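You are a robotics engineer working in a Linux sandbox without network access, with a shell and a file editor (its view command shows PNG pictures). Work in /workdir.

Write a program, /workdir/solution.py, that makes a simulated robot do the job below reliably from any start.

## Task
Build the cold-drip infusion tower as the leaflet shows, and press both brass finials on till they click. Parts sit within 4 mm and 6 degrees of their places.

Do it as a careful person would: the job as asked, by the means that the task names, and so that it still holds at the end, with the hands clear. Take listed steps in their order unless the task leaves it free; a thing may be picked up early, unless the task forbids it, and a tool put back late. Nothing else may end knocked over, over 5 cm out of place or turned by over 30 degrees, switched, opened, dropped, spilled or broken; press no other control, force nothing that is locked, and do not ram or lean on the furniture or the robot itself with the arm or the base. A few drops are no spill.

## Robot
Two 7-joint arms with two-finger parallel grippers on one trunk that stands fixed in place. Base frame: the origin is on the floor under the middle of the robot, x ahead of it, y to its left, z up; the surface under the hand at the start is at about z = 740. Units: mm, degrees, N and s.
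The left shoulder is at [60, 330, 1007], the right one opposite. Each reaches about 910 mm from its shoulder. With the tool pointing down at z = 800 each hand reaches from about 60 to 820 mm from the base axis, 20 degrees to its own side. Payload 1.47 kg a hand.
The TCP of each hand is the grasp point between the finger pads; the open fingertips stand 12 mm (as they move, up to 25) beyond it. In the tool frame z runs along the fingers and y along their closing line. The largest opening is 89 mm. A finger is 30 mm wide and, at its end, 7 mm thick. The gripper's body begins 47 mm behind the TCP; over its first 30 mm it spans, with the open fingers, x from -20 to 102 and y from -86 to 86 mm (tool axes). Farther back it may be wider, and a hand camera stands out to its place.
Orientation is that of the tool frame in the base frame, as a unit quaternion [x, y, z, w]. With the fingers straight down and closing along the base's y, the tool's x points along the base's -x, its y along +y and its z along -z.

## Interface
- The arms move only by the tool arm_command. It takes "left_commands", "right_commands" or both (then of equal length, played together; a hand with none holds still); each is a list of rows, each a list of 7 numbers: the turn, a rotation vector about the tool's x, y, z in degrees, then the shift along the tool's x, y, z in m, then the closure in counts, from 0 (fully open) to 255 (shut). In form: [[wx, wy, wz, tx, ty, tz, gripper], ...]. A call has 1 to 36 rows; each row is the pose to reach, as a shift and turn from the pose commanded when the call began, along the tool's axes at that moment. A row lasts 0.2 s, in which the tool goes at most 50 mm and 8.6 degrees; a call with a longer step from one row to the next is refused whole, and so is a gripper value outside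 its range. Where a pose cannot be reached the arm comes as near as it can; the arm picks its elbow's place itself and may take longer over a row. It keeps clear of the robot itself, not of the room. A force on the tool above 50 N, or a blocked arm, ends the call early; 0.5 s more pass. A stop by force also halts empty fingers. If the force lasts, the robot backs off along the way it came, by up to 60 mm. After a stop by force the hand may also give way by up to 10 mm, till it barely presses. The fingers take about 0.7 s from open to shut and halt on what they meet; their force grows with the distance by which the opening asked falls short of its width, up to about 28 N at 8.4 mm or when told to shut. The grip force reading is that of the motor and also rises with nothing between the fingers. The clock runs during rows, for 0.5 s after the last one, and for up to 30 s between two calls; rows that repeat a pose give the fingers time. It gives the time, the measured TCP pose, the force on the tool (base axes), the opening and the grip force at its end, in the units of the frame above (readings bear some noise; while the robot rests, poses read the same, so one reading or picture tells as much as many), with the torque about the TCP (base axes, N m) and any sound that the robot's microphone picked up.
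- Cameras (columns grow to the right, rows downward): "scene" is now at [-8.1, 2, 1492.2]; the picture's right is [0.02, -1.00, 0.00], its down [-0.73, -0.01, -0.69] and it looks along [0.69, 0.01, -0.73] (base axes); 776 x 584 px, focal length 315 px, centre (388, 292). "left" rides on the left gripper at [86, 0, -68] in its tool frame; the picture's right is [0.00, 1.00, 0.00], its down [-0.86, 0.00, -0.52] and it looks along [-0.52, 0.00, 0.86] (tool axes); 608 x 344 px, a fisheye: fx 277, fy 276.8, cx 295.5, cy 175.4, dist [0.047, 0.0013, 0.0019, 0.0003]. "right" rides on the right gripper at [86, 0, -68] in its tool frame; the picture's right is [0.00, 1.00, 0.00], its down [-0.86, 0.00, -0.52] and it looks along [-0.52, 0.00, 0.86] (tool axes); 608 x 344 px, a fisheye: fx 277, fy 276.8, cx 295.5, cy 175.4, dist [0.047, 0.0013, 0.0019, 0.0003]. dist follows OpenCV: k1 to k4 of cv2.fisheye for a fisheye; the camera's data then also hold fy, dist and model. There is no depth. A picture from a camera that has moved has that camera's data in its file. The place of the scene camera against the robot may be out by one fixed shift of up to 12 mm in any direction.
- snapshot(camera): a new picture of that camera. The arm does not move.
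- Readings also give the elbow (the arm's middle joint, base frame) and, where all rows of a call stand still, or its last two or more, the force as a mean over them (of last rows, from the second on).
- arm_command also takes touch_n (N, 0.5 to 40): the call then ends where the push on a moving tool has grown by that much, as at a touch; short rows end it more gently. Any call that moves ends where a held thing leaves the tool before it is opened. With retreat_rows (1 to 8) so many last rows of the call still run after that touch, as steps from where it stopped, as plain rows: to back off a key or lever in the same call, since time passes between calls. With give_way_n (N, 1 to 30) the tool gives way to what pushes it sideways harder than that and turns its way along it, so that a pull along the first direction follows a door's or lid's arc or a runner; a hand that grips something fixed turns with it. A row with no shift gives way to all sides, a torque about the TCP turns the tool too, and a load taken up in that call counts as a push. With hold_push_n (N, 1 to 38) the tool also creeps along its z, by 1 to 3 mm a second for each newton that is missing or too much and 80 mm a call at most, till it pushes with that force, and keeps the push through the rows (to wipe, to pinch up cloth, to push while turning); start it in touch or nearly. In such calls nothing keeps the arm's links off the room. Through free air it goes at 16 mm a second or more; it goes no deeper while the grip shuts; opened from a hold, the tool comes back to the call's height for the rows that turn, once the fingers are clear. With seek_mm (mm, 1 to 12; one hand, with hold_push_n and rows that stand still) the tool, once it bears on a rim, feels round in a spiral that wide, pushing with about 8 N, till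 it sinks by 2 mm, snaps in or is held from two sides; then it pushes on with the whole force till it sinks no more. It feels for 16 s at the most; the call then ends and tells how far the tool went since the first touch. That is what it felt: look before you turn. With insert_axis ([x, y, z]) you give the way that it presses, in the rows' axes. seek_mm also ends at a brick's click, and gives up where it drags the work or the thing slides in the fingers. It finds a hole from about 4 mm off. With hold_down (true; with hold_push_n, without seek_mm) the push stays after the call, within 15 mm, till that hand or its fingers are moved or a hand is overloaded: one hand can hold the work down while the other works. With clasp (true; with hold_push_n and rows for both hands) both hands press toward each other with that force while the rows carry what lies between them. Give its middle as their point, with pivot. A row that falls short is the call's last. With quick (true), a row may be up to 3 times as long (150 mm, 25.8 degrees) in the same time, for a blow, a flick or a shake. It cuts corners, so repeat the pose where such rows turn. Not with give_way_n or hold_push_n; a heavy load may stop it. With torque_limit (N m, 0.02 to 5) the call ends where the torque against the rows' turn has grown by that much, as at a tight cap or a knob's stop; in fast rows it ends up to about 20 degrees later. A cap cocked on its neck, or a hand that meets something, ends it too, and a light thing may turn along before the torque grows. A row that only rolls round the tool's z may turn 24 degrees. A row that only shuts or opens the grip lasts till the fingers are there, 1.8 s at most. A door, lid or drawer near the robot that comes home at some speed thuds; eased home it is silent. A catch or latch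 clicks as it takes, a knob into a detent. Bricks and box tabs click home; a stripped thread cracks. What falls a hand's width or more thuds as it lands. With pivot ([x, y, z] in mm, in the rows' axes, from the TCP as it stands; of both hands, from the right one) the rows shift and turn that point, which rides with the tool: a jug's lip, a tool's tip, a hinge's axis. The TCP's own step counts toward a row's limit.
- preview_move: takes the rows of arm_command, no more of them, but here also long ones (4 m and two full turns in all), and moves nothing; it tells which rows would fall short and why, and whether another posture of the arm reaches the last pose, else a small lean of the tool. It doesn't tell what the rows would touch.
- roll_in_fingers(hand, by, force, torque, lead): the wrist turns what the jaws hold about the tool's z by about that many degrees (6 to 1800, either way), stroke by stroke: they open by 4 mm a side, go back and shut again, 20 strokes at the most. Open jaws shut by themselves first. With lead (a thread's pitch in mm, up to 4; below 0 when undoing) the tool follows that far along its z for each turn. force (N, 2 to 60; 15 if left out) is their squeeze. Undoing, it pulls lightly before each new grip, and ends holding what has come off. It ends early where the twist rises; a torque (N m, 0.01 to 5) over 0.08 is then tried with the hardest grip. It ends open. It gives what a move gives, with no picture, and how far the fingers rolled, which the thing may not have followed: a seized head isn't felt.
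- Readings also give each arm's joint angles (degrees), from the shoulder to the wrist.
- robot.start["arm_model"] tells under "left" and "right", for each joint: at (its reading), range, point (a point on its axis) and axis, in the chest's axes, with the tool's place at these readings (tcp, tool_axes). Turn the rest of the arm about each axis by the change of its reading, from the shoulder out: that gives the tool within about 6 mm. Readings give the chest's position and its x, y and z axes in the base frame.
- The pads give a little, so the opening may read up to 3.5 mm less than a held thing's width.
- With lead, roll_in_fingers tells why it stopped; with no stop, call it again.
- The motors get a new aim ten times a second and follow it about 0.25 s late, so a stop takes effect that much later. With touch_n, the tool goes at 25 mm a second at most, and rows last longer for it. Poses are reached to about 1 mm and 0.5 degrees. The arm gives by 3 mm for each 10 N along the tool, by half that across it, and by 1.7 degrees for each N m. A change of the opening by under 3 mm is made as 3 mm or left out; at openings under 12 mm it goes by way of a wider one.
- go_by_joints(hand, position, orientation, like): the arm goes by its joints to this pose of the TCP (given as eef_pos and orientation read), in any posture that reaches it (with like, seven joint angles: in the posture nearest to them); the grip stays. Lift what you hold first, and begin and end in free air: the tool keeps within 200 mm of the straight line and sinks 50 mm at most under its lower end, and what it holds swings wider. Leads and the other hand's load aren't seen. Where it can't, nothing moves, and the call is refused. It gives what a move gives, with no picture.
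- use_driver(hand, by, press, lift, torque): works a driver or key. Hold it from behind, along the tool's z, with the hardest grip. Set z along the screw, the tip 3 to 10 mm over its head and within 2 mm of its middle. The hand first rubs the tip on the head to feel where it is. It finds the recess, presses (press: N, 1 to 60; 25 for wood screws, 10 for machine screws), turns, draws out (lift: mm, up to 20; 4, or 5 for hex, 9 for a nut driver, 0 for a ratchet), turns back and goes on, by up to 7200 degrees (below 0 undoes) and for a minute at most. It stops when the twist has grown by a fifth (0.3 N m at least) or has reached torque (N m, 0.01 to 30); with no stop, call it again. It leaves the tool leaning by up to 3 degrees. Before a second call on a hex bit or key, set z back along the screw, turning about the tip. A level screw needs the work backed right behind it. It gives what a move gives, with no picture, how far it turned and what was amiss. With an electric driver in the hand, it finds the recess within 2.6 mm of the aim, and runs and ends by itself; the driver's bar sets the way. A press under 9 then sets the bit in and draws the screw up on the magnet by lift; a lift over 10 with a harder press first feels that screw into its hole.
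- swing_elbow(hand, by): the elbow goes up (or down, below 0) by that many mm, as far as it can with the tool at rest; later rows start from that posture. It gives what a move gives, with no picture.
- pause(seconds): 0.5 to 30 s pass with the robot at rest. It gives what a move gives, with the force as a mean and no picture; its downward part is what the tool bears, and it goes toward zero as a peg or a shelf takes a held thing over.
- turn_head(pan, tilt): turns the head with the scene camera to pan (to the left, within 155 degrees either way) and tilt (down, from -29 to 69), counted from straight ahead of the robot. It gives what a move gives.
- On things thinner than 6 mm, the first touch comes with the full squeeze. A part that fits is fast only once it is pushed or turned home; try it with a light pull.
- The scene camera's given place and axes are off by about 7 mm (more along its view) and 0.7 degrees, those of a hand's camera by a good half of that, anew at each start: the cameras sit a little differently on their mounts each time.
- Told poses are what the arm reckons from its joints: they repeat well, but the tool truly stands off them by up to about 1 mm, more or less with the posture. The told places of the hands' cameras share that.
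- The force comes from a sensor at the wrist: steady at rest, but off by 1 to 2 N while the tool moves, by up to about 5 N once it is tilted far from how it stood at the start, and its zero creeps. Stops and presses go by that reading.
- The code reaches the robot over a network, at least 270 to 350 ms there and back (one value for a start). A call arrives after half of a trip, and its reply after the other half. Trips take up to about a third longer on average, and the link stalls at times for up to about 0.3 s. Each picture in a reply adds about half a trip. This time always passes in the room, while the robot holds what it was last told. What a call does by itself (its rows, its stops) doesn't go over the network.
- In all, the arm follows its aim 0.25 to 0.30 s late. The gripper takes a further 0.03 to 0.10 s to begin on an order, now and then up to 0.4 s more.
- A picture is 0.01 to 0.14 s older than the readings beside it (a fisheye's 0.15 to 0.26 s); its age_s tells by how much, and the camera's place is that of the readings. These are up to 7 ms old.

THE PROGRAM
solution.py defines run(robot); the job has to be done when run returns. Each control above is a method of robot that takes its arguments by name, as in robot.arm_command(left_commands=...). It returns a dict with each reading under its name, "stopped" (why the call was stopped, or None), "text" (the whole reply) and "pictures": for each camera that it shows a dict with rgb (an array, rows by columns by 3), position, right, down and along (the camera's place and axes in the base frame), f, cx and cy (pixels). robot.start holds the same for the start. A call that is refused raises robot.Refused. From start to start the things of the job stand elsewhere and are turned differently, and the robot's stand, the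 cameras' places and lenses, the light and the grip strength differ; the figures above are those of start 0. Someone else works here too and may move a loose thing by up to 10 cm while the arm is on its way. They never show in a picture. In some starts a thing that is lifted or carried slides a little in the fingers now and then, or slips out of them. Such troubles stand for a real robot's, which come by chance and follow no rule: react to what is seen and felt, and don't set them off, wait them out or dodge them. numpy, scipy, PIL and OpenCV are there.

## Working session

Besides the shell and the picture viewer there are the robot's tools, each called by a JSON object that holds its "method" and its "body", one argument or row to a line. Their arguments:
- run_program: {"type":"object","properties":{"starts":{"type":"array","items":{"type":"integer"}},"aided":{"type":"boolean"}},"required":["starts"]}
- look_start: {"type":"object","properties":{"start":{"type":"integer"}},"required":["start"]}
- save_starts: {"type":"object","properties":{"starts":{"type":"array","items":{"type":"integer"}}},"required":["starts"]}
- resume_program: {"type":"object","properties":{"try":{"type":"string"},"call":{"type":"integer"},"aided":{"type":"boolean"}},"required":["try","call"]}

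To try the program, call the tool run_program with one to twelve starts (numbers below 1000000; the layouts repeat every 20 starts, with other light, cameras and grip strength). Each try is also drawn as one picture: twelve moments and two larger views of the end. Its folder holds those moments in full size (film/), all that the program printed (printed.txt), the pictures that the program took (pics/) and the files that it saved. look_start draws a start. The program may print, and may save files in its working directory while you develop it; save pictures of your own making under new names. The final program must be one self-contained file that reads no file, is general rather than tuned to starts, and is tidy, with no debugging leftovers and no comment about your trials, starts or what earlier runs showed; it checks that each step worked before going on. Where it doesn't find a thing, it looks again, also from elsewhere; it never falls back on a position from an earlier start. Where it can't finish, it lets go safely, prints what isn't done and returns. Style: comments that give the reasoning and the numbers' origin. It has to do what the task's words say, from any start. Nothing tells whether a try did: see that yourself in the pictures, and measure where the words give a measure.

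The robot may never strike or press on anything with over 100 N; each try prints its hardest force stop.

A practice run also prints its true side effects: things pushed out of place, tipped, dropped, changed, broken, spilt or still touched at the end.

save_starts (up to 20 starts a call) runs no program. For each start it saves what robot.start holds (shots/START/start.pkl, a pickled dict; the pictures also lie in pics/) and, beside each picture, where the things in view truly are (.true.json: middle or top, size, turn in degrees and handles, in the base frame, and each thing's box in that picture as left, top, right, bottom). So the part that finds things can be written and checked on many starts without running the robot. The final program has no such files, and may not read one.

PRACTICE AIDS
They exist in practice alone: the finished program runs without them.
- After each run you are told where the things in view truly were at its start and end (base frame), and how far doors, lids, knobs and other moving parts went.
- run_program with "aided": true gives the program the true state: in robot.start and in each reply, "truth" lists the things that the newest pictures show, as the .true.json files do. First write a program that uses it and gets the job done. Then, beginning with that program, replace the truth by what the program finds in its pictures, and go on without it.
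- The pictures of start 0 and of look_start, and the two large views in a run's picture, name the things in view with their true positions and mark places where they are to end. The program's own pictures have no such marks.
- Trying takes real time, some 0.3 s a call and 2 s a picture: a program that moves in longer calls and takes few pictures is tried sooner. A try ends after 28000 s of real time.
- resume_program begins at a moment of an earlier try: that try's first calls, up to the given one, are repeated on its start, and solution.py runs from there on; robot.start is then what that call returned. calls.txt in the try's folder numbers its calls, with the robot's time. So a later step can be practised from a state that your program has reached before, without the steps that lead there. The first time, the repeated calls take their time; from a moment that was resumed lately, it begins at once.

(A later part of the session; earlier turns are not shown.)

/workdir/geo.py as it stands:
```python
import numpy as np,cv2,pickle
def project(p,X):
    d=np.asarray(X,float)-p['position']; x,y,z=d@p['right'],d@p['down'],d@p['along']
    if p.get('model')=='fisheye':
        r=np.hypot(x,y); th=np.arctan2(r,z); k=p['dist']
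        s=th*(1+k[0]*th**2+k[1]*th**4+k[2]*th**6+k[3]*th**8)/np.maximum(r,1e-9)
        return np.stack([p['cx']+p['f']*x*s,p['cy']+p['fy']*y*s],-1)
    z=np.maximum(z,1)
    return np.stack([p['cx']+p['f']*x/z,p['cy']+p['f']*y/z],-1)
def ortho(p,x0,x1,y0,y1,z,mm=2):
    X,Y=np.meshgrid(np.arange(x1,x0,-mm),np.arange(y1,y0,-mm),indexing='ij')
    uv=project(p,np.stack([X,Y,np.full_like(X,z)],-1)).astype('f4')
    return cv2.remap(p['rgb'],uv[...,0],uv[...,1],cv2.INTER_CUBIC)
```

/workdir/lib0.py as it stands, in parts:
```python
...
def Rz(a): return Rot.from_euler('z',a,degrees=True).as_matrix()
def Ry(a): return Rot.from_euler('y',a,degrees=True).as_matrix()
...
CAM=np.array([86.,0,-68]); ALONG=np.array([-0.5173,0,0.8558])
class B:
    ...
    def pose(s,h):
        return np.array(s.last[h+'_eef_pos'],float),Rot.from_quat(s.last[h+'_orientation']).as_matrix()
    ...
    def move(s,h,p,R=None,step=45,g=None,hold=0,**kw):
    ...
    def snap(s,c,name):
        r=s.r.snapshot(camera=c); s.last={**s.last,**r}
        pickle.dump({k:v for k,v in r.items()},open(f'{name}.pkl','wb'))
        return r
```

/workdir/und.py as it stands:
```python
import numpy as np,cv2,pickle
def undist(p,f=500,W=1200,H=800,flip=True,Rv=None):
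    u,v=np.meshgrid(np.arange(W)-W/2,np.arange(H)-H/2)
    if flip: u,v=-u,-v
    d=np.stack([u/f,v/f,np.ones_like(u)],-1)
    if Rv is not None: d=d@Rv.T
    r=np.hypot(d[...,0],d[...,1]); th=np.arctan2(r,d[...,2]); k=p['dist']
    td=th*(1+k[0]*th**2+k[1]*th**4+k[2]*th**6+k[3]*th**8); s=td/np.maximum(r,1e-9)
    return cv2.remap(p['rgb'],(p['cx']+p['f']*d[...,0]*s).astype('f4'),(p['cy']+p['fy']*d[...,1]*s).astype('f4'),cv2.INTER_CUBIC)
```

View /workdir/v/a.png

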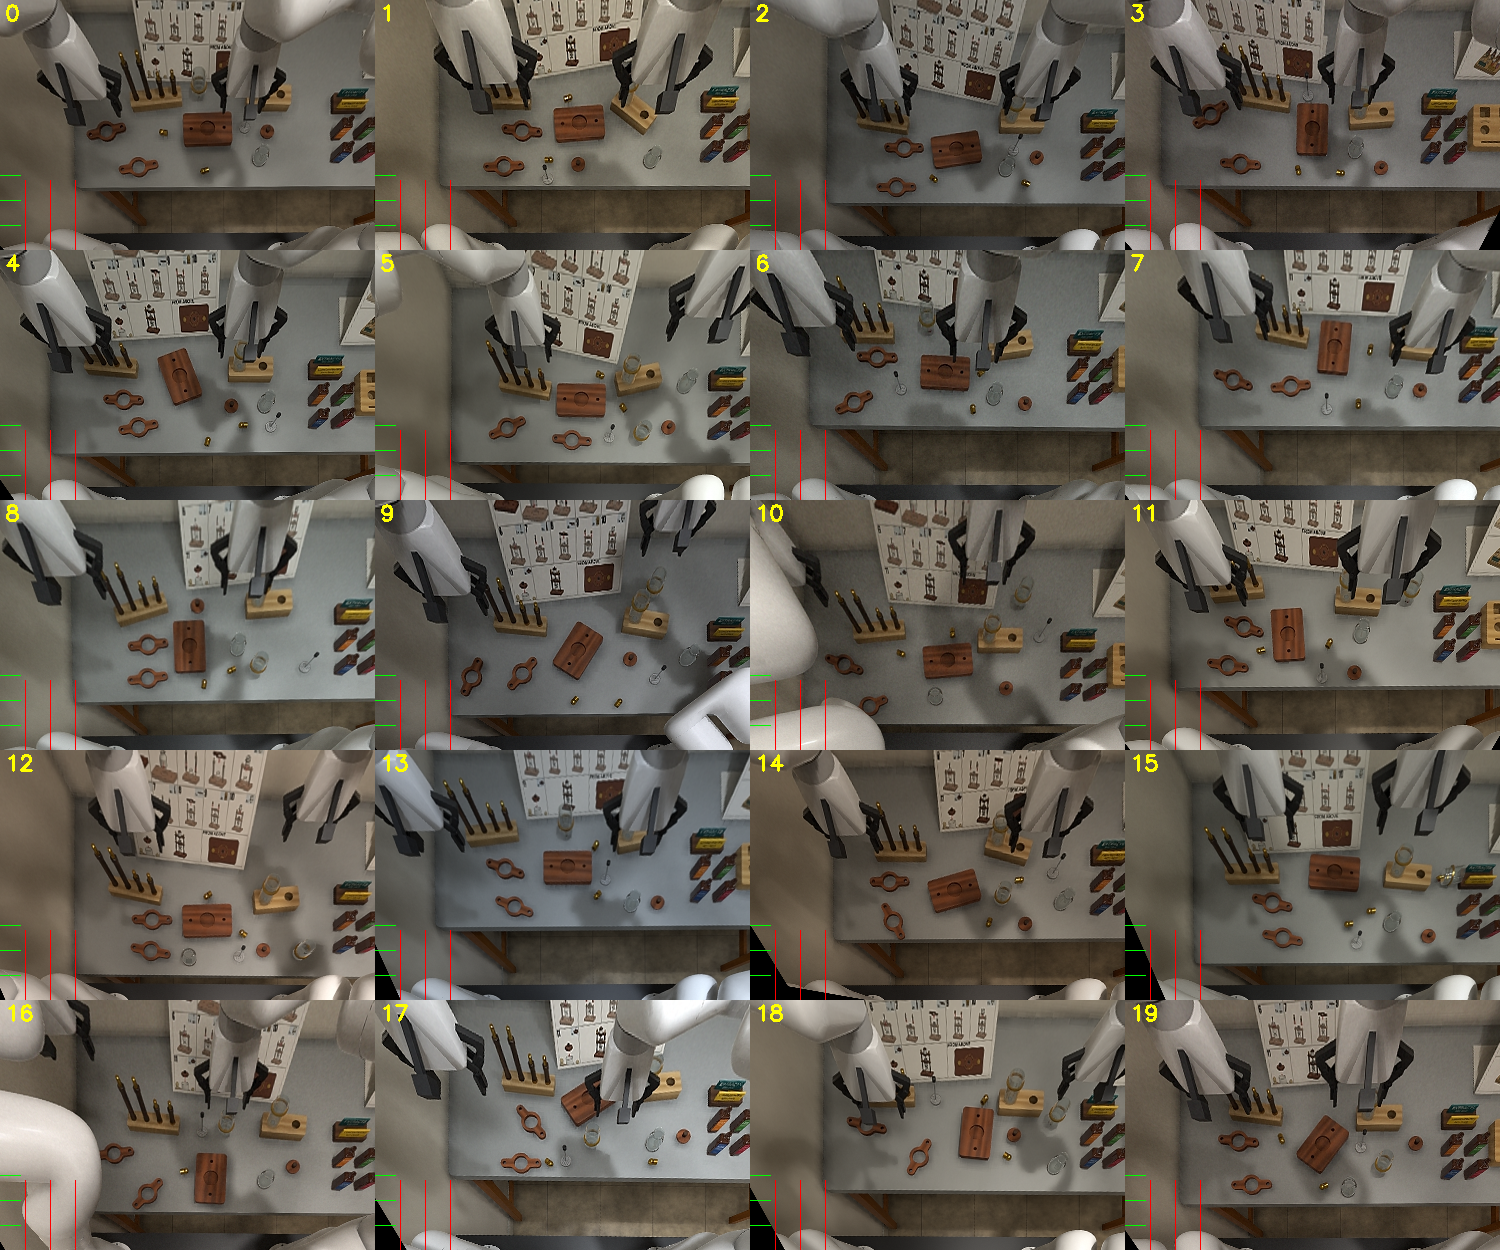

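```bash
cd /workdir; cat > kin0.py <<'E'
def skew(a): return np.array([[0,-a[2],a[1]],[a[2],0,-a[0]],[-a[1],a[0],0]])
class Kin:
    def __init__(s,start,h):
        m=start['arm_model'][h]; C=np.array(start['chest axes'],float).T; o=np.array(start['chest position'],float)
        s.at=np.radians(m['at']); s.lo,s.hi=np.radians(m['range']).T
        s.pt=np.array(m['point'])@C.T+o; s.ax=np.array(m['axis'])@C.T; s.ax/=np.linalg.norm(s.ax,axis=1,keepdims=True)
        s.tcp=C@m['tcp']+o; s.R0=Rot.from_matrix(C@np.array(m['tool_axes']).T).as_matrix()
    def fk(s,q):
        q=np.atleast_2d(q); n=len(q); R=np.tile(np.eye(3),(n,1,1)); t=np.zeros((n,3)); P=[];A=[]
        for i in range(7):
            P.append(R@s.pt[i]+t); A.append(R@s.ax[i]); K=skew(s.ax[i]); a=(q[:,i]-s.at[i])[:,None,None]
            Ri=np.eye(3)+np.sin(a)*K+(1-np.cos(a))*(K@K)
            t=t+np.einsum('nij,nj->ni',R,s.pt[i]-Ri@s.pt[i]); R=R@Ri
        return R@s.tcp+t,R@s.R0,np.stack(P,1),np.stack(A,1)
    def ik(s,p,R,q0,it=60,fix3=True):
        q=np.atleast_2d(q0).copy(); p=np.atleast_2d(p)
        for _ in range(it):
            t,Rc,P,A=s.fk(q); e=np.hstack([p-t,200*Rot.from_matrix(R@Rc.transpose(0,2,1)).as_rotvec()])
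            J=np.concatenate([np.cross(A,t[:,None]-P),200*A],2).transpose(0,2,1)
            if fix3: J[:,:,2]=0
            dq=np.einsum('nij,ni->nj',J,np.linalg.solve(J@J.transpose(0,2,1)+100*np.eye(6),e[...,None])[...,0])
            dq*=np.minimum(1,0.4/np.maximum(abs(dq).max(1,keepdims=True),1e-9)); q=np.clip(q+dq,s.lo,s.hi)
        return q,np.linalg.norm(e,axis=1)
UP=np.diag([1.,-1,-1])
def tool(yaw,tilt,roll=0): return Rz(yaw)@Ry(-tilt)@UP@Rz(roll)
def jgo(b,h,p,R,j3=0,seed=None):
    k=Kin(b.r.start if 'arm_model' in b.r.start else b.start,h); sh=k.pt[0]; az=np.arctan2(p[1]-sh[1],p[0]-sh[0])
    best=None
    for j7 in (0,-2,2):
      for j5 in (0,-1.5,1.5):
        q0=np.array([az*k.ax[0][2],0,np.radians(j3),1.7,j5,1.2,j7]); q,e=k.ik(np.array(p,float),R[None],q0)
        c=e[0]*10+abs(q[0,4])+.1*abs(q[0,6])
        if best is None or c<best[0]: best=(c,q[0],e[0])
    like=np.degrees(best[1])
    b.last=b.r.go_by_joints(hand=h,position=[float(x) for x in p],orientation=list(Rot.from_matrix(R).as_quat()),like=list(like))
    print('jgo',h,np.round(p),'like',like.round(),round(best[2],1),'got',b.last[h+'_joint angles'],b.last[h+'_elbow'],(b.pose(h)[0]-p).round(1),b.last['stopped'],b.last['clock'])
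E
python3 - <<'E'
exec(open('/workdir/lib0.py').read()); exec(open('/workdir/kin0.py').read())
np.set_printoptions(suppress=True,precision=2)
for s in (0,19,5):
  d=pickle.load(open(f'/workdir/shots/{s}/start.pkl','rb'))
  for h in ('left','right'):
    k=Kin(d,h); t,R,P,A=k.fk(np.zeros(7)); print(h,t,R[0].round(2).tolist()); print((P[0]-P[0,0]).round(1).tolist()); print(A[0].round(3).tolist())
E
```

```text
left [[ -40.94  329.9  1889.18]] [[-1.0, -0.0, -0.0], [0.0, -1.0, 0.0], [-0.0, 0.0, 1.0]]
[[0.0, 0.0, 0.0], [0.0, 0.0, 0.0], [-0.0, -0.1, 293.0], [52.5, -0.0, 293.0], [-25.0, -0.0, 635.5], [-25.0, -0.0, 635.5], [-100.9, -0.0, 732.5]]
[[0.0, 0.0, -1.0], [0.0, 1.0, 0.0], [-0.0, -0.0, -1.0], [0.0, 1.0, 0.0], [0.0, 0.0, -1.0], [0.0, 1.0, -0.0], [0.0, -0.0, -1.0]]
right [[ -41.13 -330.09 1889.24]] [[-1.0, -0.0, 0.0], [0.0, -1.0, -0.0], [0.0, -0.0, 1.0]]
[[0.0, 0.0, 0.0], [0.0, 0.0, 0.0], [-0.0, -0.0, 293.0], [52.5, 0.0, 293.0], [-25.1, -0.0, 635.5], [-25.1, -0.0, 635.5], [-101.1, -0.1, 732.5]]
[[0.0, 0.0, 1.0], [0.0, 1.0, 0.0], [0.0, -0.0, 1.0], [-0.0, 1.0, 0.0], [-0.0, -0.0, 1.0], [0.0, 1.0, 0.0], [0.0, -0.0, 1.0]]
left [[ -41.16  330.08 1889.39]] [[-1.0, 0.0, 0.0], [-0.0, -1.0, 0.0], [0.0, 0.0, 1.0]]
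[[0.0, 0.0, 0.0], [-0.0, 0.0, 0.0], [0.0, -0.0, 293.0], [52.5, 0.0, 293.0], [-25.0, 0.0, 635.5], [-25.0, 0.0, 635.5], [-101.0, 0.0, 732.5]]
[[0.0, 0.0, -1.0], [-0.0, 1.0, 0.0], [0.0, 0.0, -1.0], [-0.0, 1.0, 0.0], [-0.0, 0.0, -1.0], [-0.0, 1.0, -0.0], [-0.0, -0.0, -1.0]]
right [[ -40.72 -330.08 1889.46]] [[-1.0, 0.0, -0.0], [-0.0, -1.0, -0.0], [-0.0, -0.0, 1.0]]
[[0.0, 0.0, 0.0], [0.0, 0.0, 0.0], [-0.1, 0.0, 293.0], [52.5, 0.1, 293.0], [-25.0, -0.0, 635.6], [-25.0, -0.0, 635.6], [-100.9, -0.1, 732.6]]
[[0.0, 0.0, 1.0], [-0.0, 1.0, 0.0], [0.0, 0.0, 1.0], [-0.0, 1.0, 0.0], [0.0, -0.0, 1.0], [-0.0, 1.0, 0.0], [0.0, -0.0, 1.0]]
left [[ -41.34  330.15 1889.37]] [[-1.0, 0.0, 0.0], [-0.0, -1.0, -0.0], [0.0, -0.0, 1.0]]
[[0.0, 0.0, 0.0], [0.0, 0.0, 0.0], [0.0, 0.0, 293.0], [52.5, 0.0, 293.0], [-25.0, -0.0, 635.5], [-25.0, -0.0, 635.5], [-101.0, -0.0, 732.6]]
[[0.0, 0.0, -1.0], [-0.0, 1.0, 0.0], [-0.0, -0.0, -1.0], [-0.0, 1.0, 0.0], [-0.0, 0.0, -1.0], [-0.0, 1.0, 0.0], [-0.0, 0.0, -1.0]]
right [[ -40.96 -330.04 1889.36]] [[-1.0, 0.0, 0.0], [-0.0, -1.0, 0.0], [0.0, 0.0, 1.0]]
[[0.0, 0.0, 0.0], [0.0, 0.0, 0.0], [0.0, 0.0, 293.0], [52.5, 0.0, 293.0], [-24.9, -0.0, 635.6], [-24.9, -0.0, 635.6], [-100.9, -0.1, 732.6]]
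[[0.0, 0.0, 1.0], [-0.0, 1.0, 0.0], [0.0, -0.0, 1.0], [-0.0, 1.0, 0.0], [0.0, -0.0, 1.0], [-0.0, 1.0, 0.0], [0.0, 0.0, 1.0]]
```

```bash
cd /workdir; cat >> kin0.py <<'E'
def campose(c,tgt,roll):
    a=np.array(tgt,float)-c; a/=np.linalg.norm(a); r=np.cross(a,[0,0,1.]); r/=np.linalg.norm(r); d=np.cross(a,r)
    Rc=np.stack([r,d,a],1)@Rz(roll); Ct=np.stack([[0,1,0],np.cross(ALONG,[0,1,0]),ALONG],1)
    R=Rc@Ct.T; return np.array(c,float)-R@CAM,R
def grip(b,h,g):
    b.grip[h]=g; b.last=b.r.arm_command(**{h+'_commands':[[0,0,0,0,0,0,g]]*3}); print('grip',g,b.last[h+'_width'],b.last[h+'_grip_force'],b.last[h+'_force'],b.last['stopped'])
E
cat > ex3.py <<'E'
def run(robot):
    b=B(robot)
    jgo(b,'right',[450,-300,1080],tool(0,0))
    jgo(b,'left',[500,220,1080],tool(0,0))
    print(b.last['text'])
    # side view of posts in holder and shelf from above
    b.move('left',[500,290,960],tool(0,30),hold=2); b.snap('left','shelf0'); print(b.last['left_joint angles'])
    b.move('left',[500,290,860],tool(0,30),hold=2); b.snap('left','shelf1'); print(b.last['left_joint angles'])
    b.move('left',[600,280,1000],tool(-8,60),hold=2); b.snap('left','posts0'); print(b.last['left_joint angles'])
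    for name,xy,z in (('long',[649,310],880),('short',[636,211],820)):
        b.move('left',[*xy,1000],tool(-8,0),g=120); b.move('left',[*xy,z],tool(-8,0),hold=2); b.snap('left',name+'_pre'); print(b.last['left_joint angles'])
        grip(b,'left',255); b.snap('left',name+'_grip')
        b.move('left',[*xy,z+40],step=10); b.move('left',[*xy,1080]); b.move('left',[520,100,1080],tool(0,0),hold=2); print(b.last['left_joint angles']); b.snap('left',name+'_own')
        for i,(zc,d) in enumerate(((1080-z+770,140),(1090,260))):
            p,R=campose(np.array([520,100-d,zc]),[520,100,zc],90)
            jgo(b,'right',p,R); robot.pause(seconds=.5); b.snap('right',f'{name}_side{i}')
        b.move('left',[*xy,1080],tool(-8,0)); b.move('left',[*xy,z+40]); b.move('left',[*xy,z],step=5,touch_n=5); grip(b,'left',120);  b.move('left',[*xy,1080])
E
cat lib0.py kin0.py ex3.py > solution.py
```

```text
(no output)
```

{"method": "run_program", "body": {
  "starts": [19]
}}

```text
start 19: the program ran to its end; ended at 81 s after 48 calls; force stops 0; side effects: none; picture: runs/005_start19/film.png
truly, at the start (base frame, mm): tower base middle [518.0, 29.0, 753.0], turned -37.0 degrees; long post middle [656.0, 360.0, 832.0], turned -98.0 degrees; short post middle [643.0, 261.0, 801.0], turned -98.0 degrees; ring shelf middle [370.0, 307.0, 746.0], turned -88.0 degrees; long post middle [649.0, 310.0, 832.0], turned -98.0 degrees; short post middle [636.0, 211.0, 801.0], turned -98.0 degrees; ring shelf middle [542.0, 359.0, 746.0], turned 84.0 degrees; infusion chamber middle [618.0, -140.0, 808.0], turned -90.0 degrees; steel filter middle [516.0, -120.0, 783.0], turned 168.0 degrees; drip reservoir middle [424.0, -193.0, 784.0], turned -77.0 degrees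; wooden lid middle [527.0, -331.0, 753.0], turned -51.0 degrees; catch flask middle [348.0, -70.0, 773.0], turned 73.0 degrees; brass finial middle [544.0, 189.0, 751.0], turned -70.0 degrees; brass finial middle [361.0, 26.0, 751.0], turned -159.0 degrees; post holder middle [646.0, 286.0, 753.0], turned -98.0 degrees; glassware holder middle [618.0, -185.0, 757.0], turned -90.0 degrees
truly, at the end (base frame, mm): tower base middle [518.0, 29.0, 753.0], turned -37.0 degrees; long post middle [655.0, 360.0, 832.0], turned -96.0 degrees; short post middle [643.0, 261.0, 801.0], turned -96.0 degrees; ring shelf middle [370.0, 307.0, 746.0], turned -88.0 degrees; long post middle [679.0, 302.0, 775.0], turned -95.0 degrees; short post middle [638.0, 210.0, 801.0], turned -96.0 degrees; ring shelf middle [542.0, 359.0, 746.0], turned 84.0 degrees; infusion chamber middle [618.0, -140.0, 808.0], turned -90.0 degrees; steel filter middle [516.0, -120.0, 783.0], turned 168.0 degrees; drip reservoir middle [424.0, -193.0, 784.0], turned -77.0 degrees; wooden lid middle [527.0, -331.0, 753.0], turned -51.0 degrees; catch flask middle [348.0, -70.0, 773.0], turned 73.0 degrees; brass finial middle [544.0, 189.0, 751.0], turned -70.0 degrees; brass finial middle [361.0, 26.0, 751.0], turned -159.0 degrees; post holder middle [646.0, 286.0, 753.0], turned -97.0 degrees; glassware holder middle [618.0, -185.0, 757.0], turned -90.0 degrees
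.7, 59.8, -17.6]
grip 255 21.6 28.0 [0.3, -0.4, 2.5] None
left -> [649 310 920] err [ 0.1 -0.2 -1.5] ang 0.2 None [0.1, -0.1, -0.8] 21.6 []
left -> [ 649  310 1080] err [-0.3  0.3  0.2] ang 0.0 None [0.1, -0.4, -0.6] 21.6 []
left -> [ 520  100 1080] err [-0.9  0.1  0. ] ang 0.2 None [0.2, -0.4, -0.8] 21.6 []
[50.7, 7.9, -26.4, 89.7, 3.6, 83.4, 23.9]
jgo right [482.  63. 970.] like [ 31.  35.   0. 135. -29. -81.  95.] 0.0 got [-35.3, 90.7, 82.2, 144.3, -10.0, -50.6, 5.2] [329.0, -456.9, 996.0] [ 0.3 -0.4  0.2] None 34.0
jgo right [ 482.  -57. 1090.] like [  8.   9.   0. 144. -54. -73. 112.] 0.0 got [6.8, 8.3, 1.6, 144.3, -53.7, -72.6, 111.5] [154.1, -317.0, 1289.0] [ 0.1 -0.4  1.1] None 39.5
left -> [ 649  310 1080] err [ 1.   0.4 -0.5] ang 0.4 None [-0.2, -0.4, -0.6] 21.6 []
left -> [649 310 920] err [-0.5  0.5  0.5] ang 0.2 None [-0.2, -1.0, 0.2] 21.6 []
left -> [649 310 880] err [ 0.3 -0.7  1.3] ang 0.2 None [0.7, -0.3, 3.3] 21.6 []
grip 120 47.2 0.0 [-0.4, -0.4, 0.4] None
left -> [ 649  310 1080] err [ 0.9  0.2 -0.1] ang 0.1 None [0.2, -0.5, -0.4] 47.2 []
left -> [ 636  211 1000] err [-0.4 -0.7 -1. ] ang 0.2 None [0.1, -0.2, 0.3] 47.2 []
left -> [636 211 820] err [-0.8  1.1  0.3] ang 0.1 None [0.3, -0.1, 0.4] 47.2 []
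[36.4, 35.7, -29.7, 97.5, 21.3, 52.6, -10.0]
grip 255 21.6 28.1 [0.1, -0.1, 0.2] None
left -> [636 211 860] err [ 0.4 -0.6  0.1] ang 0.0 None [0.0, -0.5, -0.3] 21.6 []
left -> [ 636  211 1080] err [-0.1  0.2  0.1] ang 0.2 None [-0.5, -0.5, -0.5] 21.6 []
left -> [ 520  100 1080] err [-0.1  0.2  0.5] ang 0.4 None [0.0, 0.0, -0.2] 21.6 []
[53.6, 8.4, -30.0, 89.4, 4.4, 83.6, 23.3]
jgo right [ 482.   63. 1030.] like [ 30.  24.   0. 137. -30. -73.  99.] 0.0 got [27.3, 24.0, 2.7, 137.2, -30.8, -73.2, 98.9] [207.0, -251.0, 1252.9] [-0.5  0.1  0.3] None 65.9
jgo right [ 482.  -57. 1090.] like [  8.   9.   0. 144. -54. -73. 112.] 0.0 got [8.3, 8.5, -0.1, 144.2, -53.9, -72.9, 111.9] [154.2, -316.1, 1289.1] [ 0.1 -0.7  0. ] None 69.3
left -> [ 636  211 1080] err [-0.1  0.4  0.5] ang 0.2 None [0.3, -0.3, -0.4] 21.6 []
left -> [636 211 860] err [0.  0.5 0. ] ang 0.2 None [0.3, -0.4, -0.5] 21.6 []
left -> [636 211 820] err [ 0.4 -0.5 10.8] ang 0.1 stopped in row 9 (left hand): the force on the tool changed by as much as was asked; the commanded pose now lies on the row's line, as far along as the tool got [0.1, -0.3, -0.8] 21.6 []
grip 120 47.2 0.1 [-0.1, -0.6, 0.0] None
left -> [ 636  211 1080] err [-0.6  0.1 -0.7] ang 0.0 None [0.0, -0.5, -0.1] 47.2 []
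```

```bash
cd /workdir; head -c 2500 runs/005_start19/printed.txt; python3 -c "
from und import *
D='runs/005_start19/'
def L(n):
    p=pickle.load(open(D+n+'.pkl','rb'))['pictures']; return list(p.values())[0]['rgb']
N=['shelf0','shelf1','posts0','long_pre','long_grip','long_own','long_side0','long_side1','short_grip','short_own','short_side0','short_side1']
ims=[L(n) for n in N]
cv2.imwrite('v/a.png',np.vstack([np.hstack(ims[i:i+3]) for i in range(0,12,3)])[...,::-1])
"
```

```text
jgo right [ 450 -300 1080] like [  4. -17.   0. 116.  -0.  81.   4.] 0.0 got [4.6, -17.0, -0.4, 115.8, 0.1, 81.2, 4.2] [25.0, -333.1, 1302.9] [-0.1 -0.8  0.2] None 3.9
jgo left [ 500  220 1080] like [ 14.  -5.   0. 104.   0.  81.  14.] 0.0 got [18.6, -4.8, -4.2, 103.6, -0.5, 81.3, 14.4] [88.1, 324.8, 1302.9] [-0.1 -0.2  0.2] None 8.2
clock: 8.2
left_eef_pos: [499.9, 219.8, 1080.2]
left_orientation: [1.0, 0.0, -0.001, -0.001]
left_force: [-0.2, -0.4, -0.2]
left_torque: [0.06, -0.01, 0.0]
left_width: 88.8
left_grip_force: 0.1
left_joint angles: [18.6, -4.8, -4.2, 103.6, -0.5, 81.3, 14.4]
left_elbow: [88.1, 324.8, 1302.9]
right_eef_pos: [449.8, -300.4, 1080.2]
right_orientation: [1.0, 0.002, 0.0, -0.002]
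right_force: [0.2, -0.1, -0.2]
right_torque: [0.02, 0.03, 0.0]
right_width: 88.8
right_grip_force: 0.0
right_joint angles: [4.7, -17.0, -0.4, 115.8, 0.1, 81.2, 4.1]
right_elbow: [25.0, -333.1, 1302.9]
chest position: [-0.1, 0.0, 1007.1]
chest axes: [[1.0, 0.0, 0.0001], [0.0, 1.0, 0.0], [-0.0001, 0.0, 1.0]]
head pan, tilt: [1.7, 53.6]
left -> [500 290 960] err [ 0.6 -0.2 -0.2] ang 0.1 None [-1.0, 0.2, -0.8] 88.8 []
[7.6, -21.2, -2.3, 151.5, -10.4, 20.1, 14.1]
left -> [500 290 860] err [-0.3  0.4 -0.5] ang 0.5 None [-1.1, 0.3, -0.9] 88.8 []
[-7.6, -5.1, 8.1, 156.5, -27.1, -1.6, 28.1]
left -> [ 600  280 1000] err [ 0.  -1.1  0.7] ang 0.3 None [-2.9, 0.6, -0.6] 88.8 []
[-33.2, -2.9, 32.7, 148.9, -17.8, -27.7, 12.8]
left -> [ 649  310 1000] err [0.2 0.1 0. ] ang 0.3 None [0.3, 0.2, 0.0] 47.2 []
left -> [649 310 880] err [ 0.3 -0.4  0.2] ang 0.3 None [0.2, -0.2, 0.3] 47.2 []
[28.4, 31.3, -32.4, 94.2, 18.7, 59.8, -17.6]
grip 255 21.6 28.0 [0.3, -0.4, 2.5] None
left -> [649 310 920] err [ 0.1 -0.2 -1.5] ang 0.2 None [0.1, -0.1, -0.8] 21.6 []
left -> [ 649  310 1080] err [-0.3  0.3  0.2] ang 0.0 None [0.1, -0.4, -0.6] 21.6 []
left -> [ 520  100 1080] err [-0.9  0.1  0. ] ang 0.2 None [0.2, -0.4, -0.8] 21.6 []
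[50.7, 7.9, -26.4, 89.7, 3.6, 83.4, 23.9]
jgo right [482.  63. 970.] like [ 31.  35.   0. 135. -29. -81.  95.] 0.0 got [-35.3, 90.7, 82.2, 144.3, -10.0, -50.6, 5.2] [329.0, -456.9, 996.0] [ 0.3 -0.4  0.2] None 34.0
jgo right [ 482.  -57. 1090.] like [  8.   9.   0. 144. -54. -73. 112.] 0.0 got [6.8, 8.3, 1.6, 144.3, -53.7, -72.6, 111.5] [154.1, -317.0, 1289.0] [ 0.1 -0.4  1.1] None 39.5
left -> [ 649  310 1080] err [ 1.   0.4 -0.5] ang 0.4 None [-0.2, -0.4, -0.6] 21.6 []
left -> [649 310 920] err [-0.5  0.5  0.5] ang 0.2 None [-0.2, -1.0, 0.2] 21.6 []
left -> [64
```

View /workdir/v/a.png

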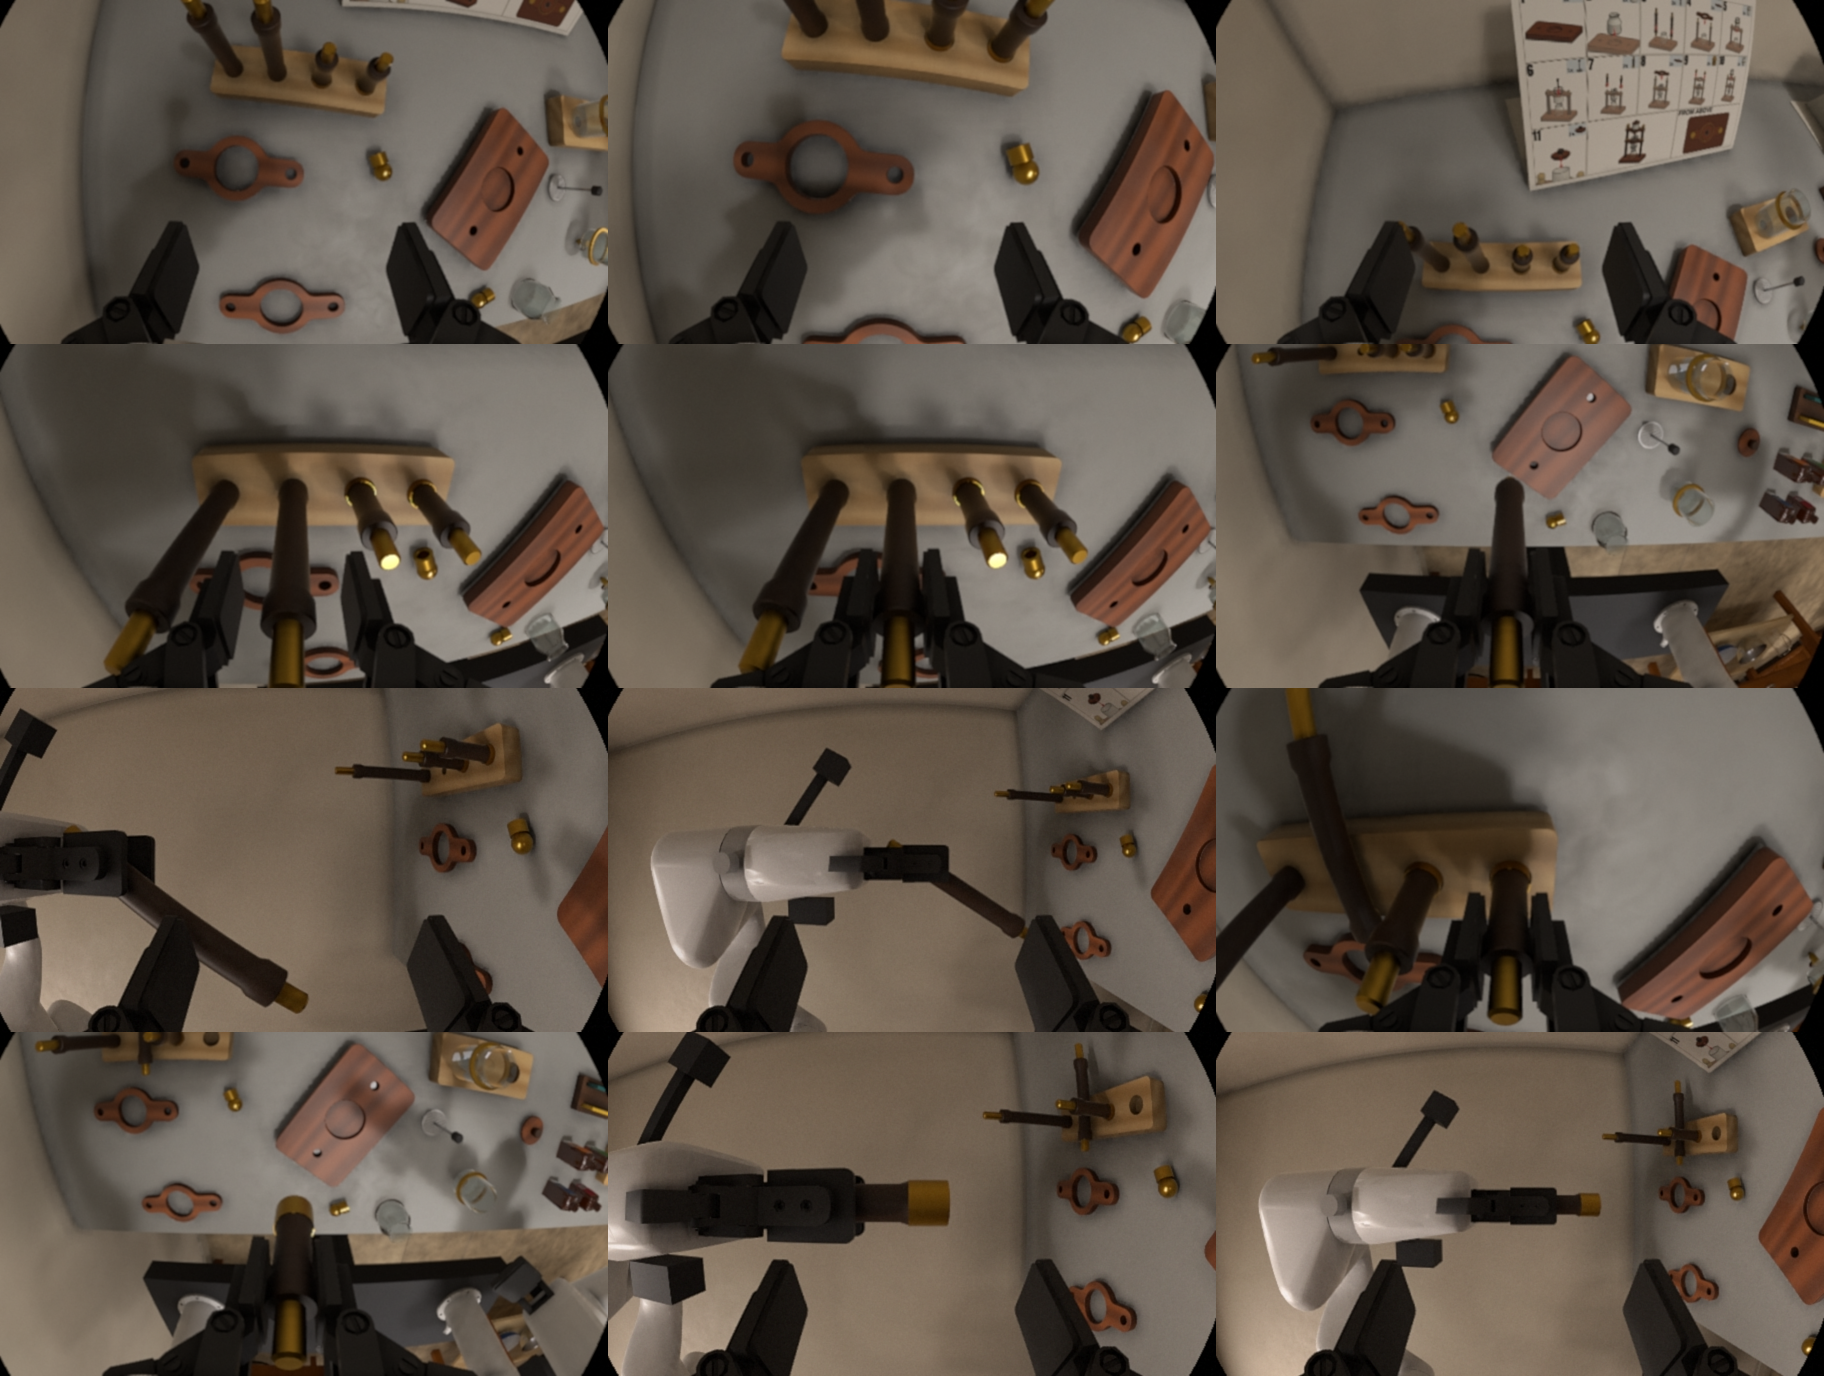

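```bash
cd /workdir; cat >> geo.py <<'E'
def load(f):
    p=pickle.load(open(f,'rb'))['pictures']; return list(p.values())[0]
def plane(p,o,ex,ey,xr,yr,k=6,grid=10):
    """picture on the plane o+x ex+y ey; y up"""
    xs=np.arange(xr[0],xr[1],1/k); ys=np.arange(yr[1],yr[0],-1/k)
    X=np.array(o,float)+xs[None,:,None]*np.array(ex,float)+ys[:,None,None]*np.array(ey,float)
    uv=project(p,X).astype('f4'); im=cv2.remap(p['rgb'],uv[...,0],uv[...,1],cv2.INTER_CUBIC)
    im=(255*(im/255.)**.65).astype('u1'); ov=im.copy()
    if grid:
        for x in range(int(np.ceil(xr[0]/grid))*grid,xr[1],grid):
            c=int(round((x-xr[0])*k)); cv2.line(ov,(c,0),(c,len(ys)),(0,255,255),1); cv2.putText(im,str(x),(c+1,10),0,.35,(0,0,255),1)
        for y in range(int(np.ceil(yr[0]/grid))*grid,yr[1],grid):
            c=int(round((yr[1]-y)*k)); cv2.line(ov,(0,c),(len(xs),c),(0,255,255),1); cv2.putText(im,str(y),(0,c-2),0,.35,(0,0,255),1)
        im=cv2.addWeighted(im,.75,ov,.25,0)
    return im
def save(f,ims,cols=None):
    cols=cols or len(ims); H=max(i.shape[0] for i in ims)
    rows=[np.hstack([np.pad(i,((0,H-i.shape[0]),(0,4),(0,0))) for i in ims[j:j+cols]]) for j in range(0,len(ims),cols)]
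    W=max(r.shape[1] for r in rows); cv2.imwrite(f,np.vstack([np.pad(r,((0,4),(0,W-r.shape[1]),(0,0))) for r in rows])[...,::-1])
E
python3 -c "
from geo import *
D='runs/005_start19/'
a=np.radians(32)
ims=[plane(load(D+'long_side0.pkl'),[520,100,1080],[np.cos(a),0,-np.sin(a)],[np.sin(a),0,np.cos(a)],(-30,30),(-150,50),5),
plane(load(D+'short_side0.pkl'),[520,100,1080],[1,0,0],[0,0,1],(-30,30),(-80,120),5),
plane(load(D+'short_side1.pkl'),[520,100,1080],[1,0,0],[0,0,1],(-130,130),(-80,320),2.5,20),
plane(load(D+'short_side0.pkl'),[656,360,750],[.9,-.44,0],[0,0,1],(-30,30),(-20,180),5),
]
save('v/a.png',ims)
ims=[plane(load(D+'shelf1.pkl'),[542,359,752],[np.cos(np.radians(84)),np.sin(np.radians(84)),0],[-np.sin(np.radians(84)),np.cos(np.radians(84)),0],(-90,90),(-45,45),5),
plane(load('runs/004_start19/base0.pkl'),[518,29,766],[np.cos(np.radians(-37)),np.sin(np.radians(-37)),0],[-np.sin(np.radians(-37)),np.cos(np.radians(-37)),0],(-105,105),(-70,70),5)]
save('v/b.png',ims,1)
"
```

```text
(no output)
```

View /workdir/v/a.png

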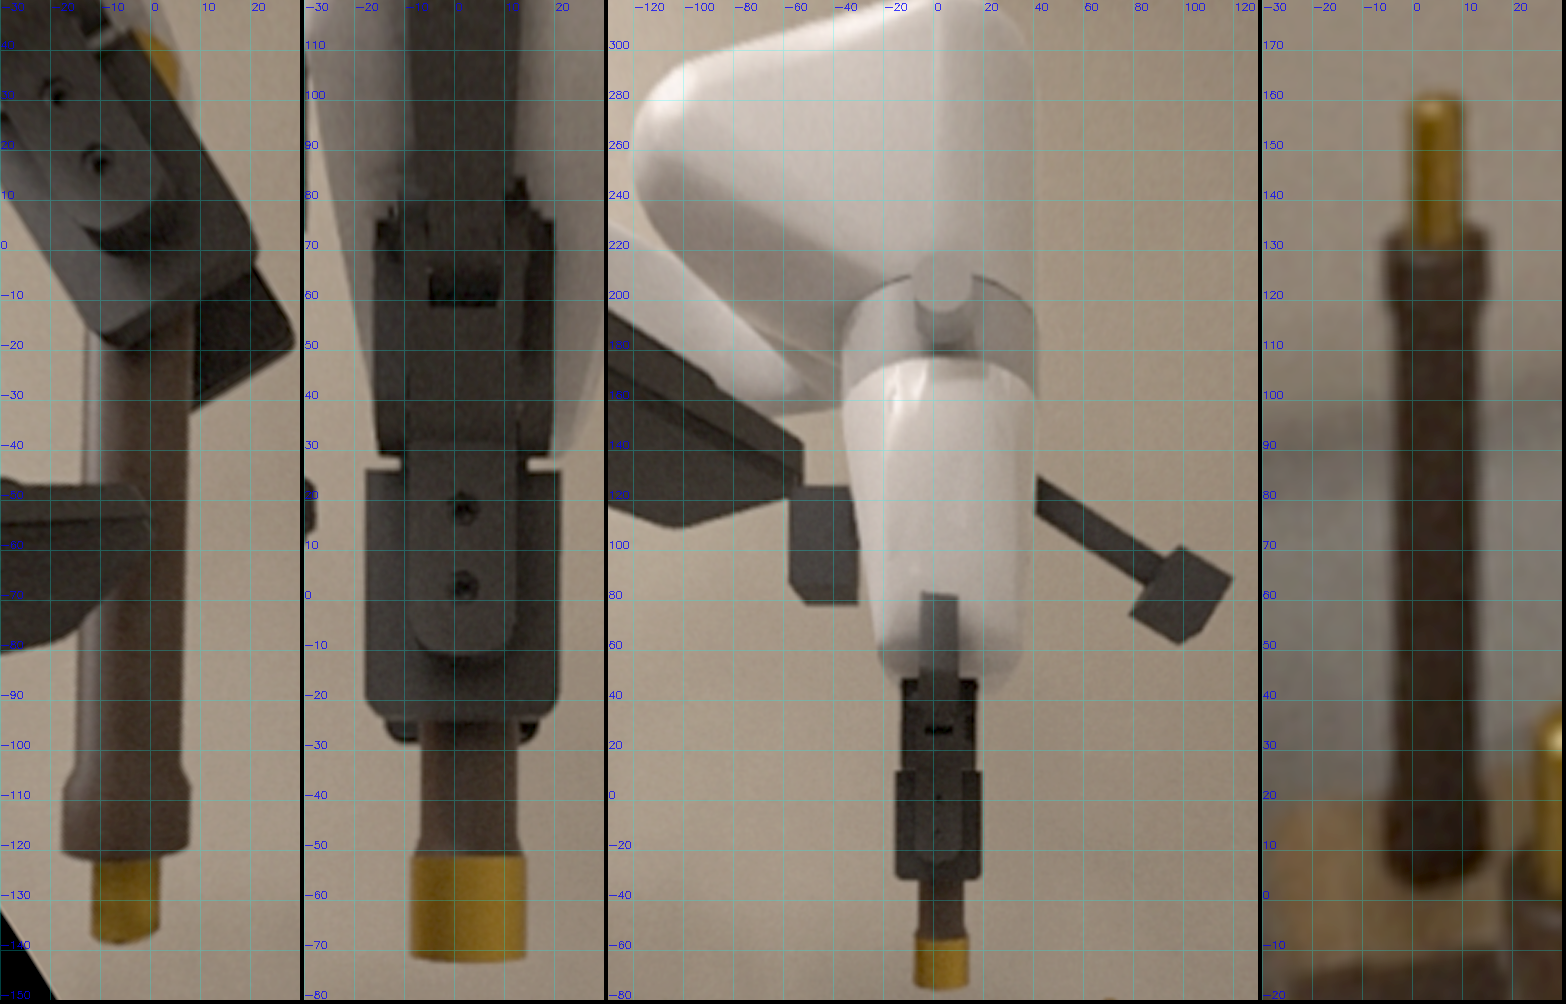

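View /workdir/v/b.png

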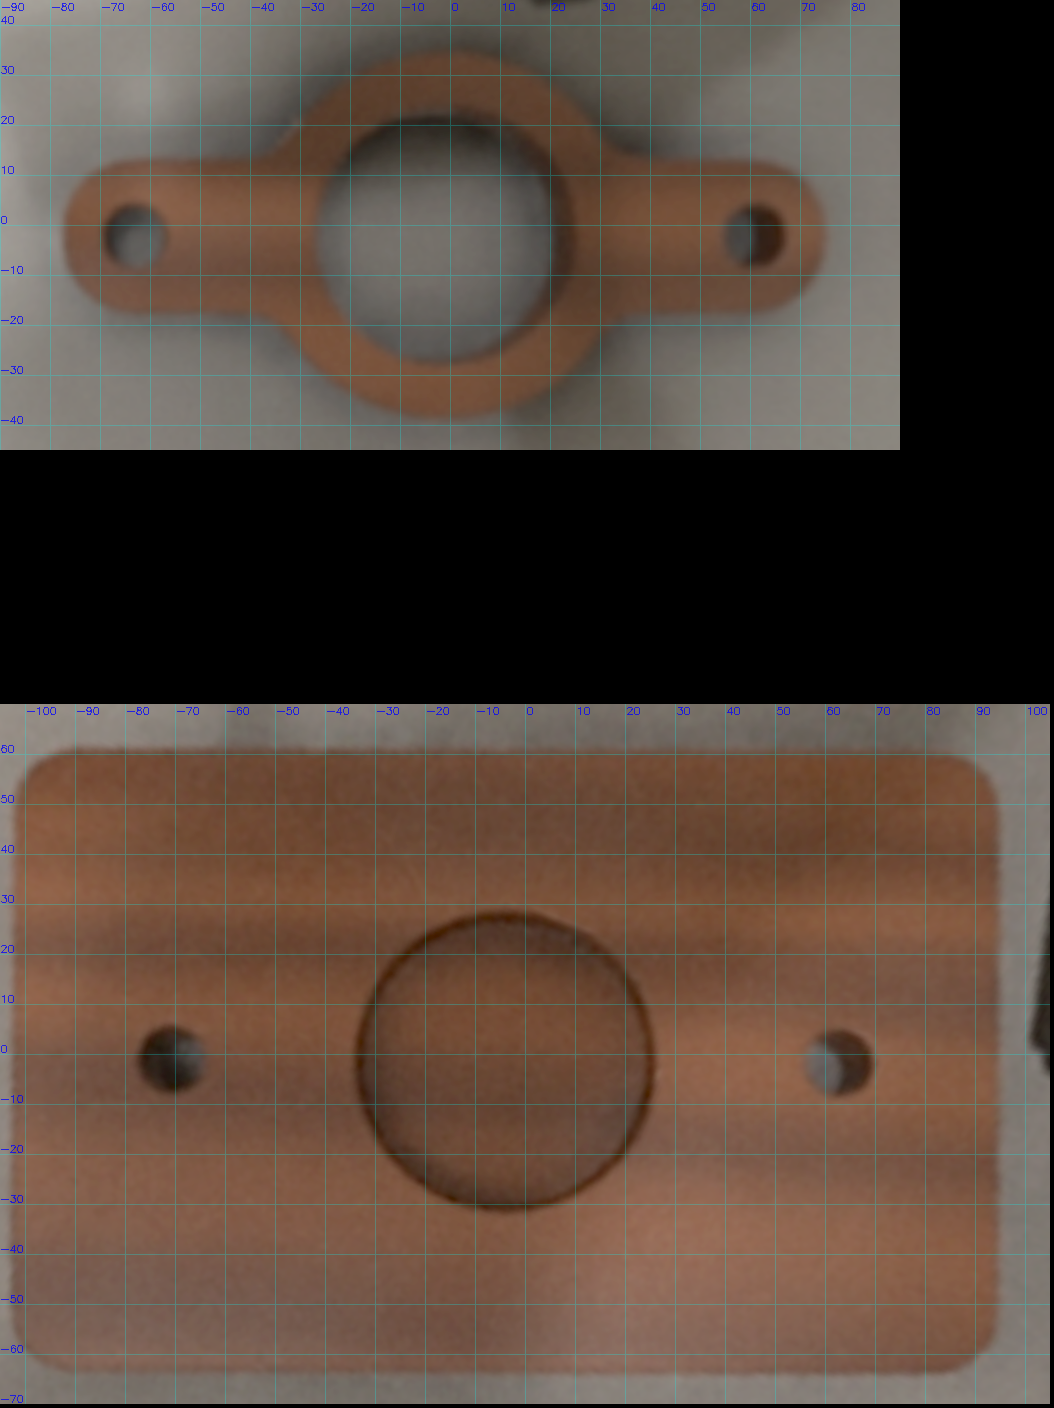

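```bash
cd /workdir; cat > ex4.py <<'E'
def ins(b,h,p,R,name,above=25):
    p=np.array(p,float)
    b.move(h,p+[0,0,above],R,hold=2); b.move(h,p+[0,0,above],R,hold=2)
    b.move(h,p-[0,0,4],R,step=2,touch_n=5)
    print('   ',name,'short by',b.pose(h)[0][2]-p[2])
    if b.pose(h)[0][2]-p[2]>3:
        b.last=b.r.arm_command(**{h+'_commands':[[0,0,0,0,0,0,255]]*3},hold_push_n=10,seek_mm=4,insert_axis=list(R.T@[0,0,-1.]))
        print('   seek',(b.pose(h)[0]-p).round(1),b.last['text'].split('head pan')[1][12:],b.last['clock'])
def run(robot):
    b=B(robot)
    jgo(b,'right',[450,-300,1080],tool(0,0))
    jgo(b,'left',[500,220,1080],tool(0,0))
    base=np.array([439,17.]); a=np.radians(-85); u=np.array([np.cos(a),np.sin(a)])
    p,R=campose(np.array([640,-200,960]),[439,17,880],0); jgo(b,'right',p,R)
    h='left'; R=tool(5,0)
    for i,(xy,s) in enumerate((([551,360],1),([556,311],-1))):
        b.move(h,[*xy,1000],R,g=120); b.move(h,[*xy,872],R,hold=2); grip(b,h,255); b.move(h,[*xy,912],step=8); b.move(h,[*xy,1080]); t=base+s*64*u
        b.move(h,[*t,1080]); ins(b,h,[*t,872],R,'long'); grip(b,h,120); b.move(h,[*t,1080]); b.snap('right',f'long{i}')
    def shelf(xy,yaw,z):
        b.move(h,[*xy,1080],g=0); Rs=tool(yaw,0); b.move(h,[*xy,1080],Rs); b.move(h,[*xy,790]); b.move(h,[*xy,760],step=10,hold=2); grip(b,h,255); b.move(h,[*xy,1080]); 
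        b.move(h,[*base,1080],tool(95,0)); b.snap('left',f'shelf{z}'); print(b.last['left_joint angles'],b.last['left_elbow'])
        ins(b,h,[*base,z+20],tool(95,0),'shelf',40);b.snap('right',f'shelfa{z}'); grip(b,h,0); b.move(h,[*base,1080]); b.snap('right',f'shelfb{z}')
    shelf([434,430],69,889)
    for i,(xy,s) in enumerate((([561,261],1),([565,211],-1))):
        b.move(h,[*xy,1080],R,g=120); b.move(h,[*xy,812],R,hold=2); grip(b,h,255); b.move(h,[*xy,852],step=8); b.move(h,[*xy,1080]); t=base+s*64*u
        b.move(h,[*t,1080]); ins(b,h,[*t,901+812-754],R,'short'); grip(b,h,120); b.move(h,[*t,1080]); b.snap('right',f'short{i}')
    shelf([267,330],115,970)
    b.move(h,[400,250,1080],R); b.snap('scene','end')
E
cat lib0.py kin0.py ex4.py > solution.py
```

```text
(no output)
```

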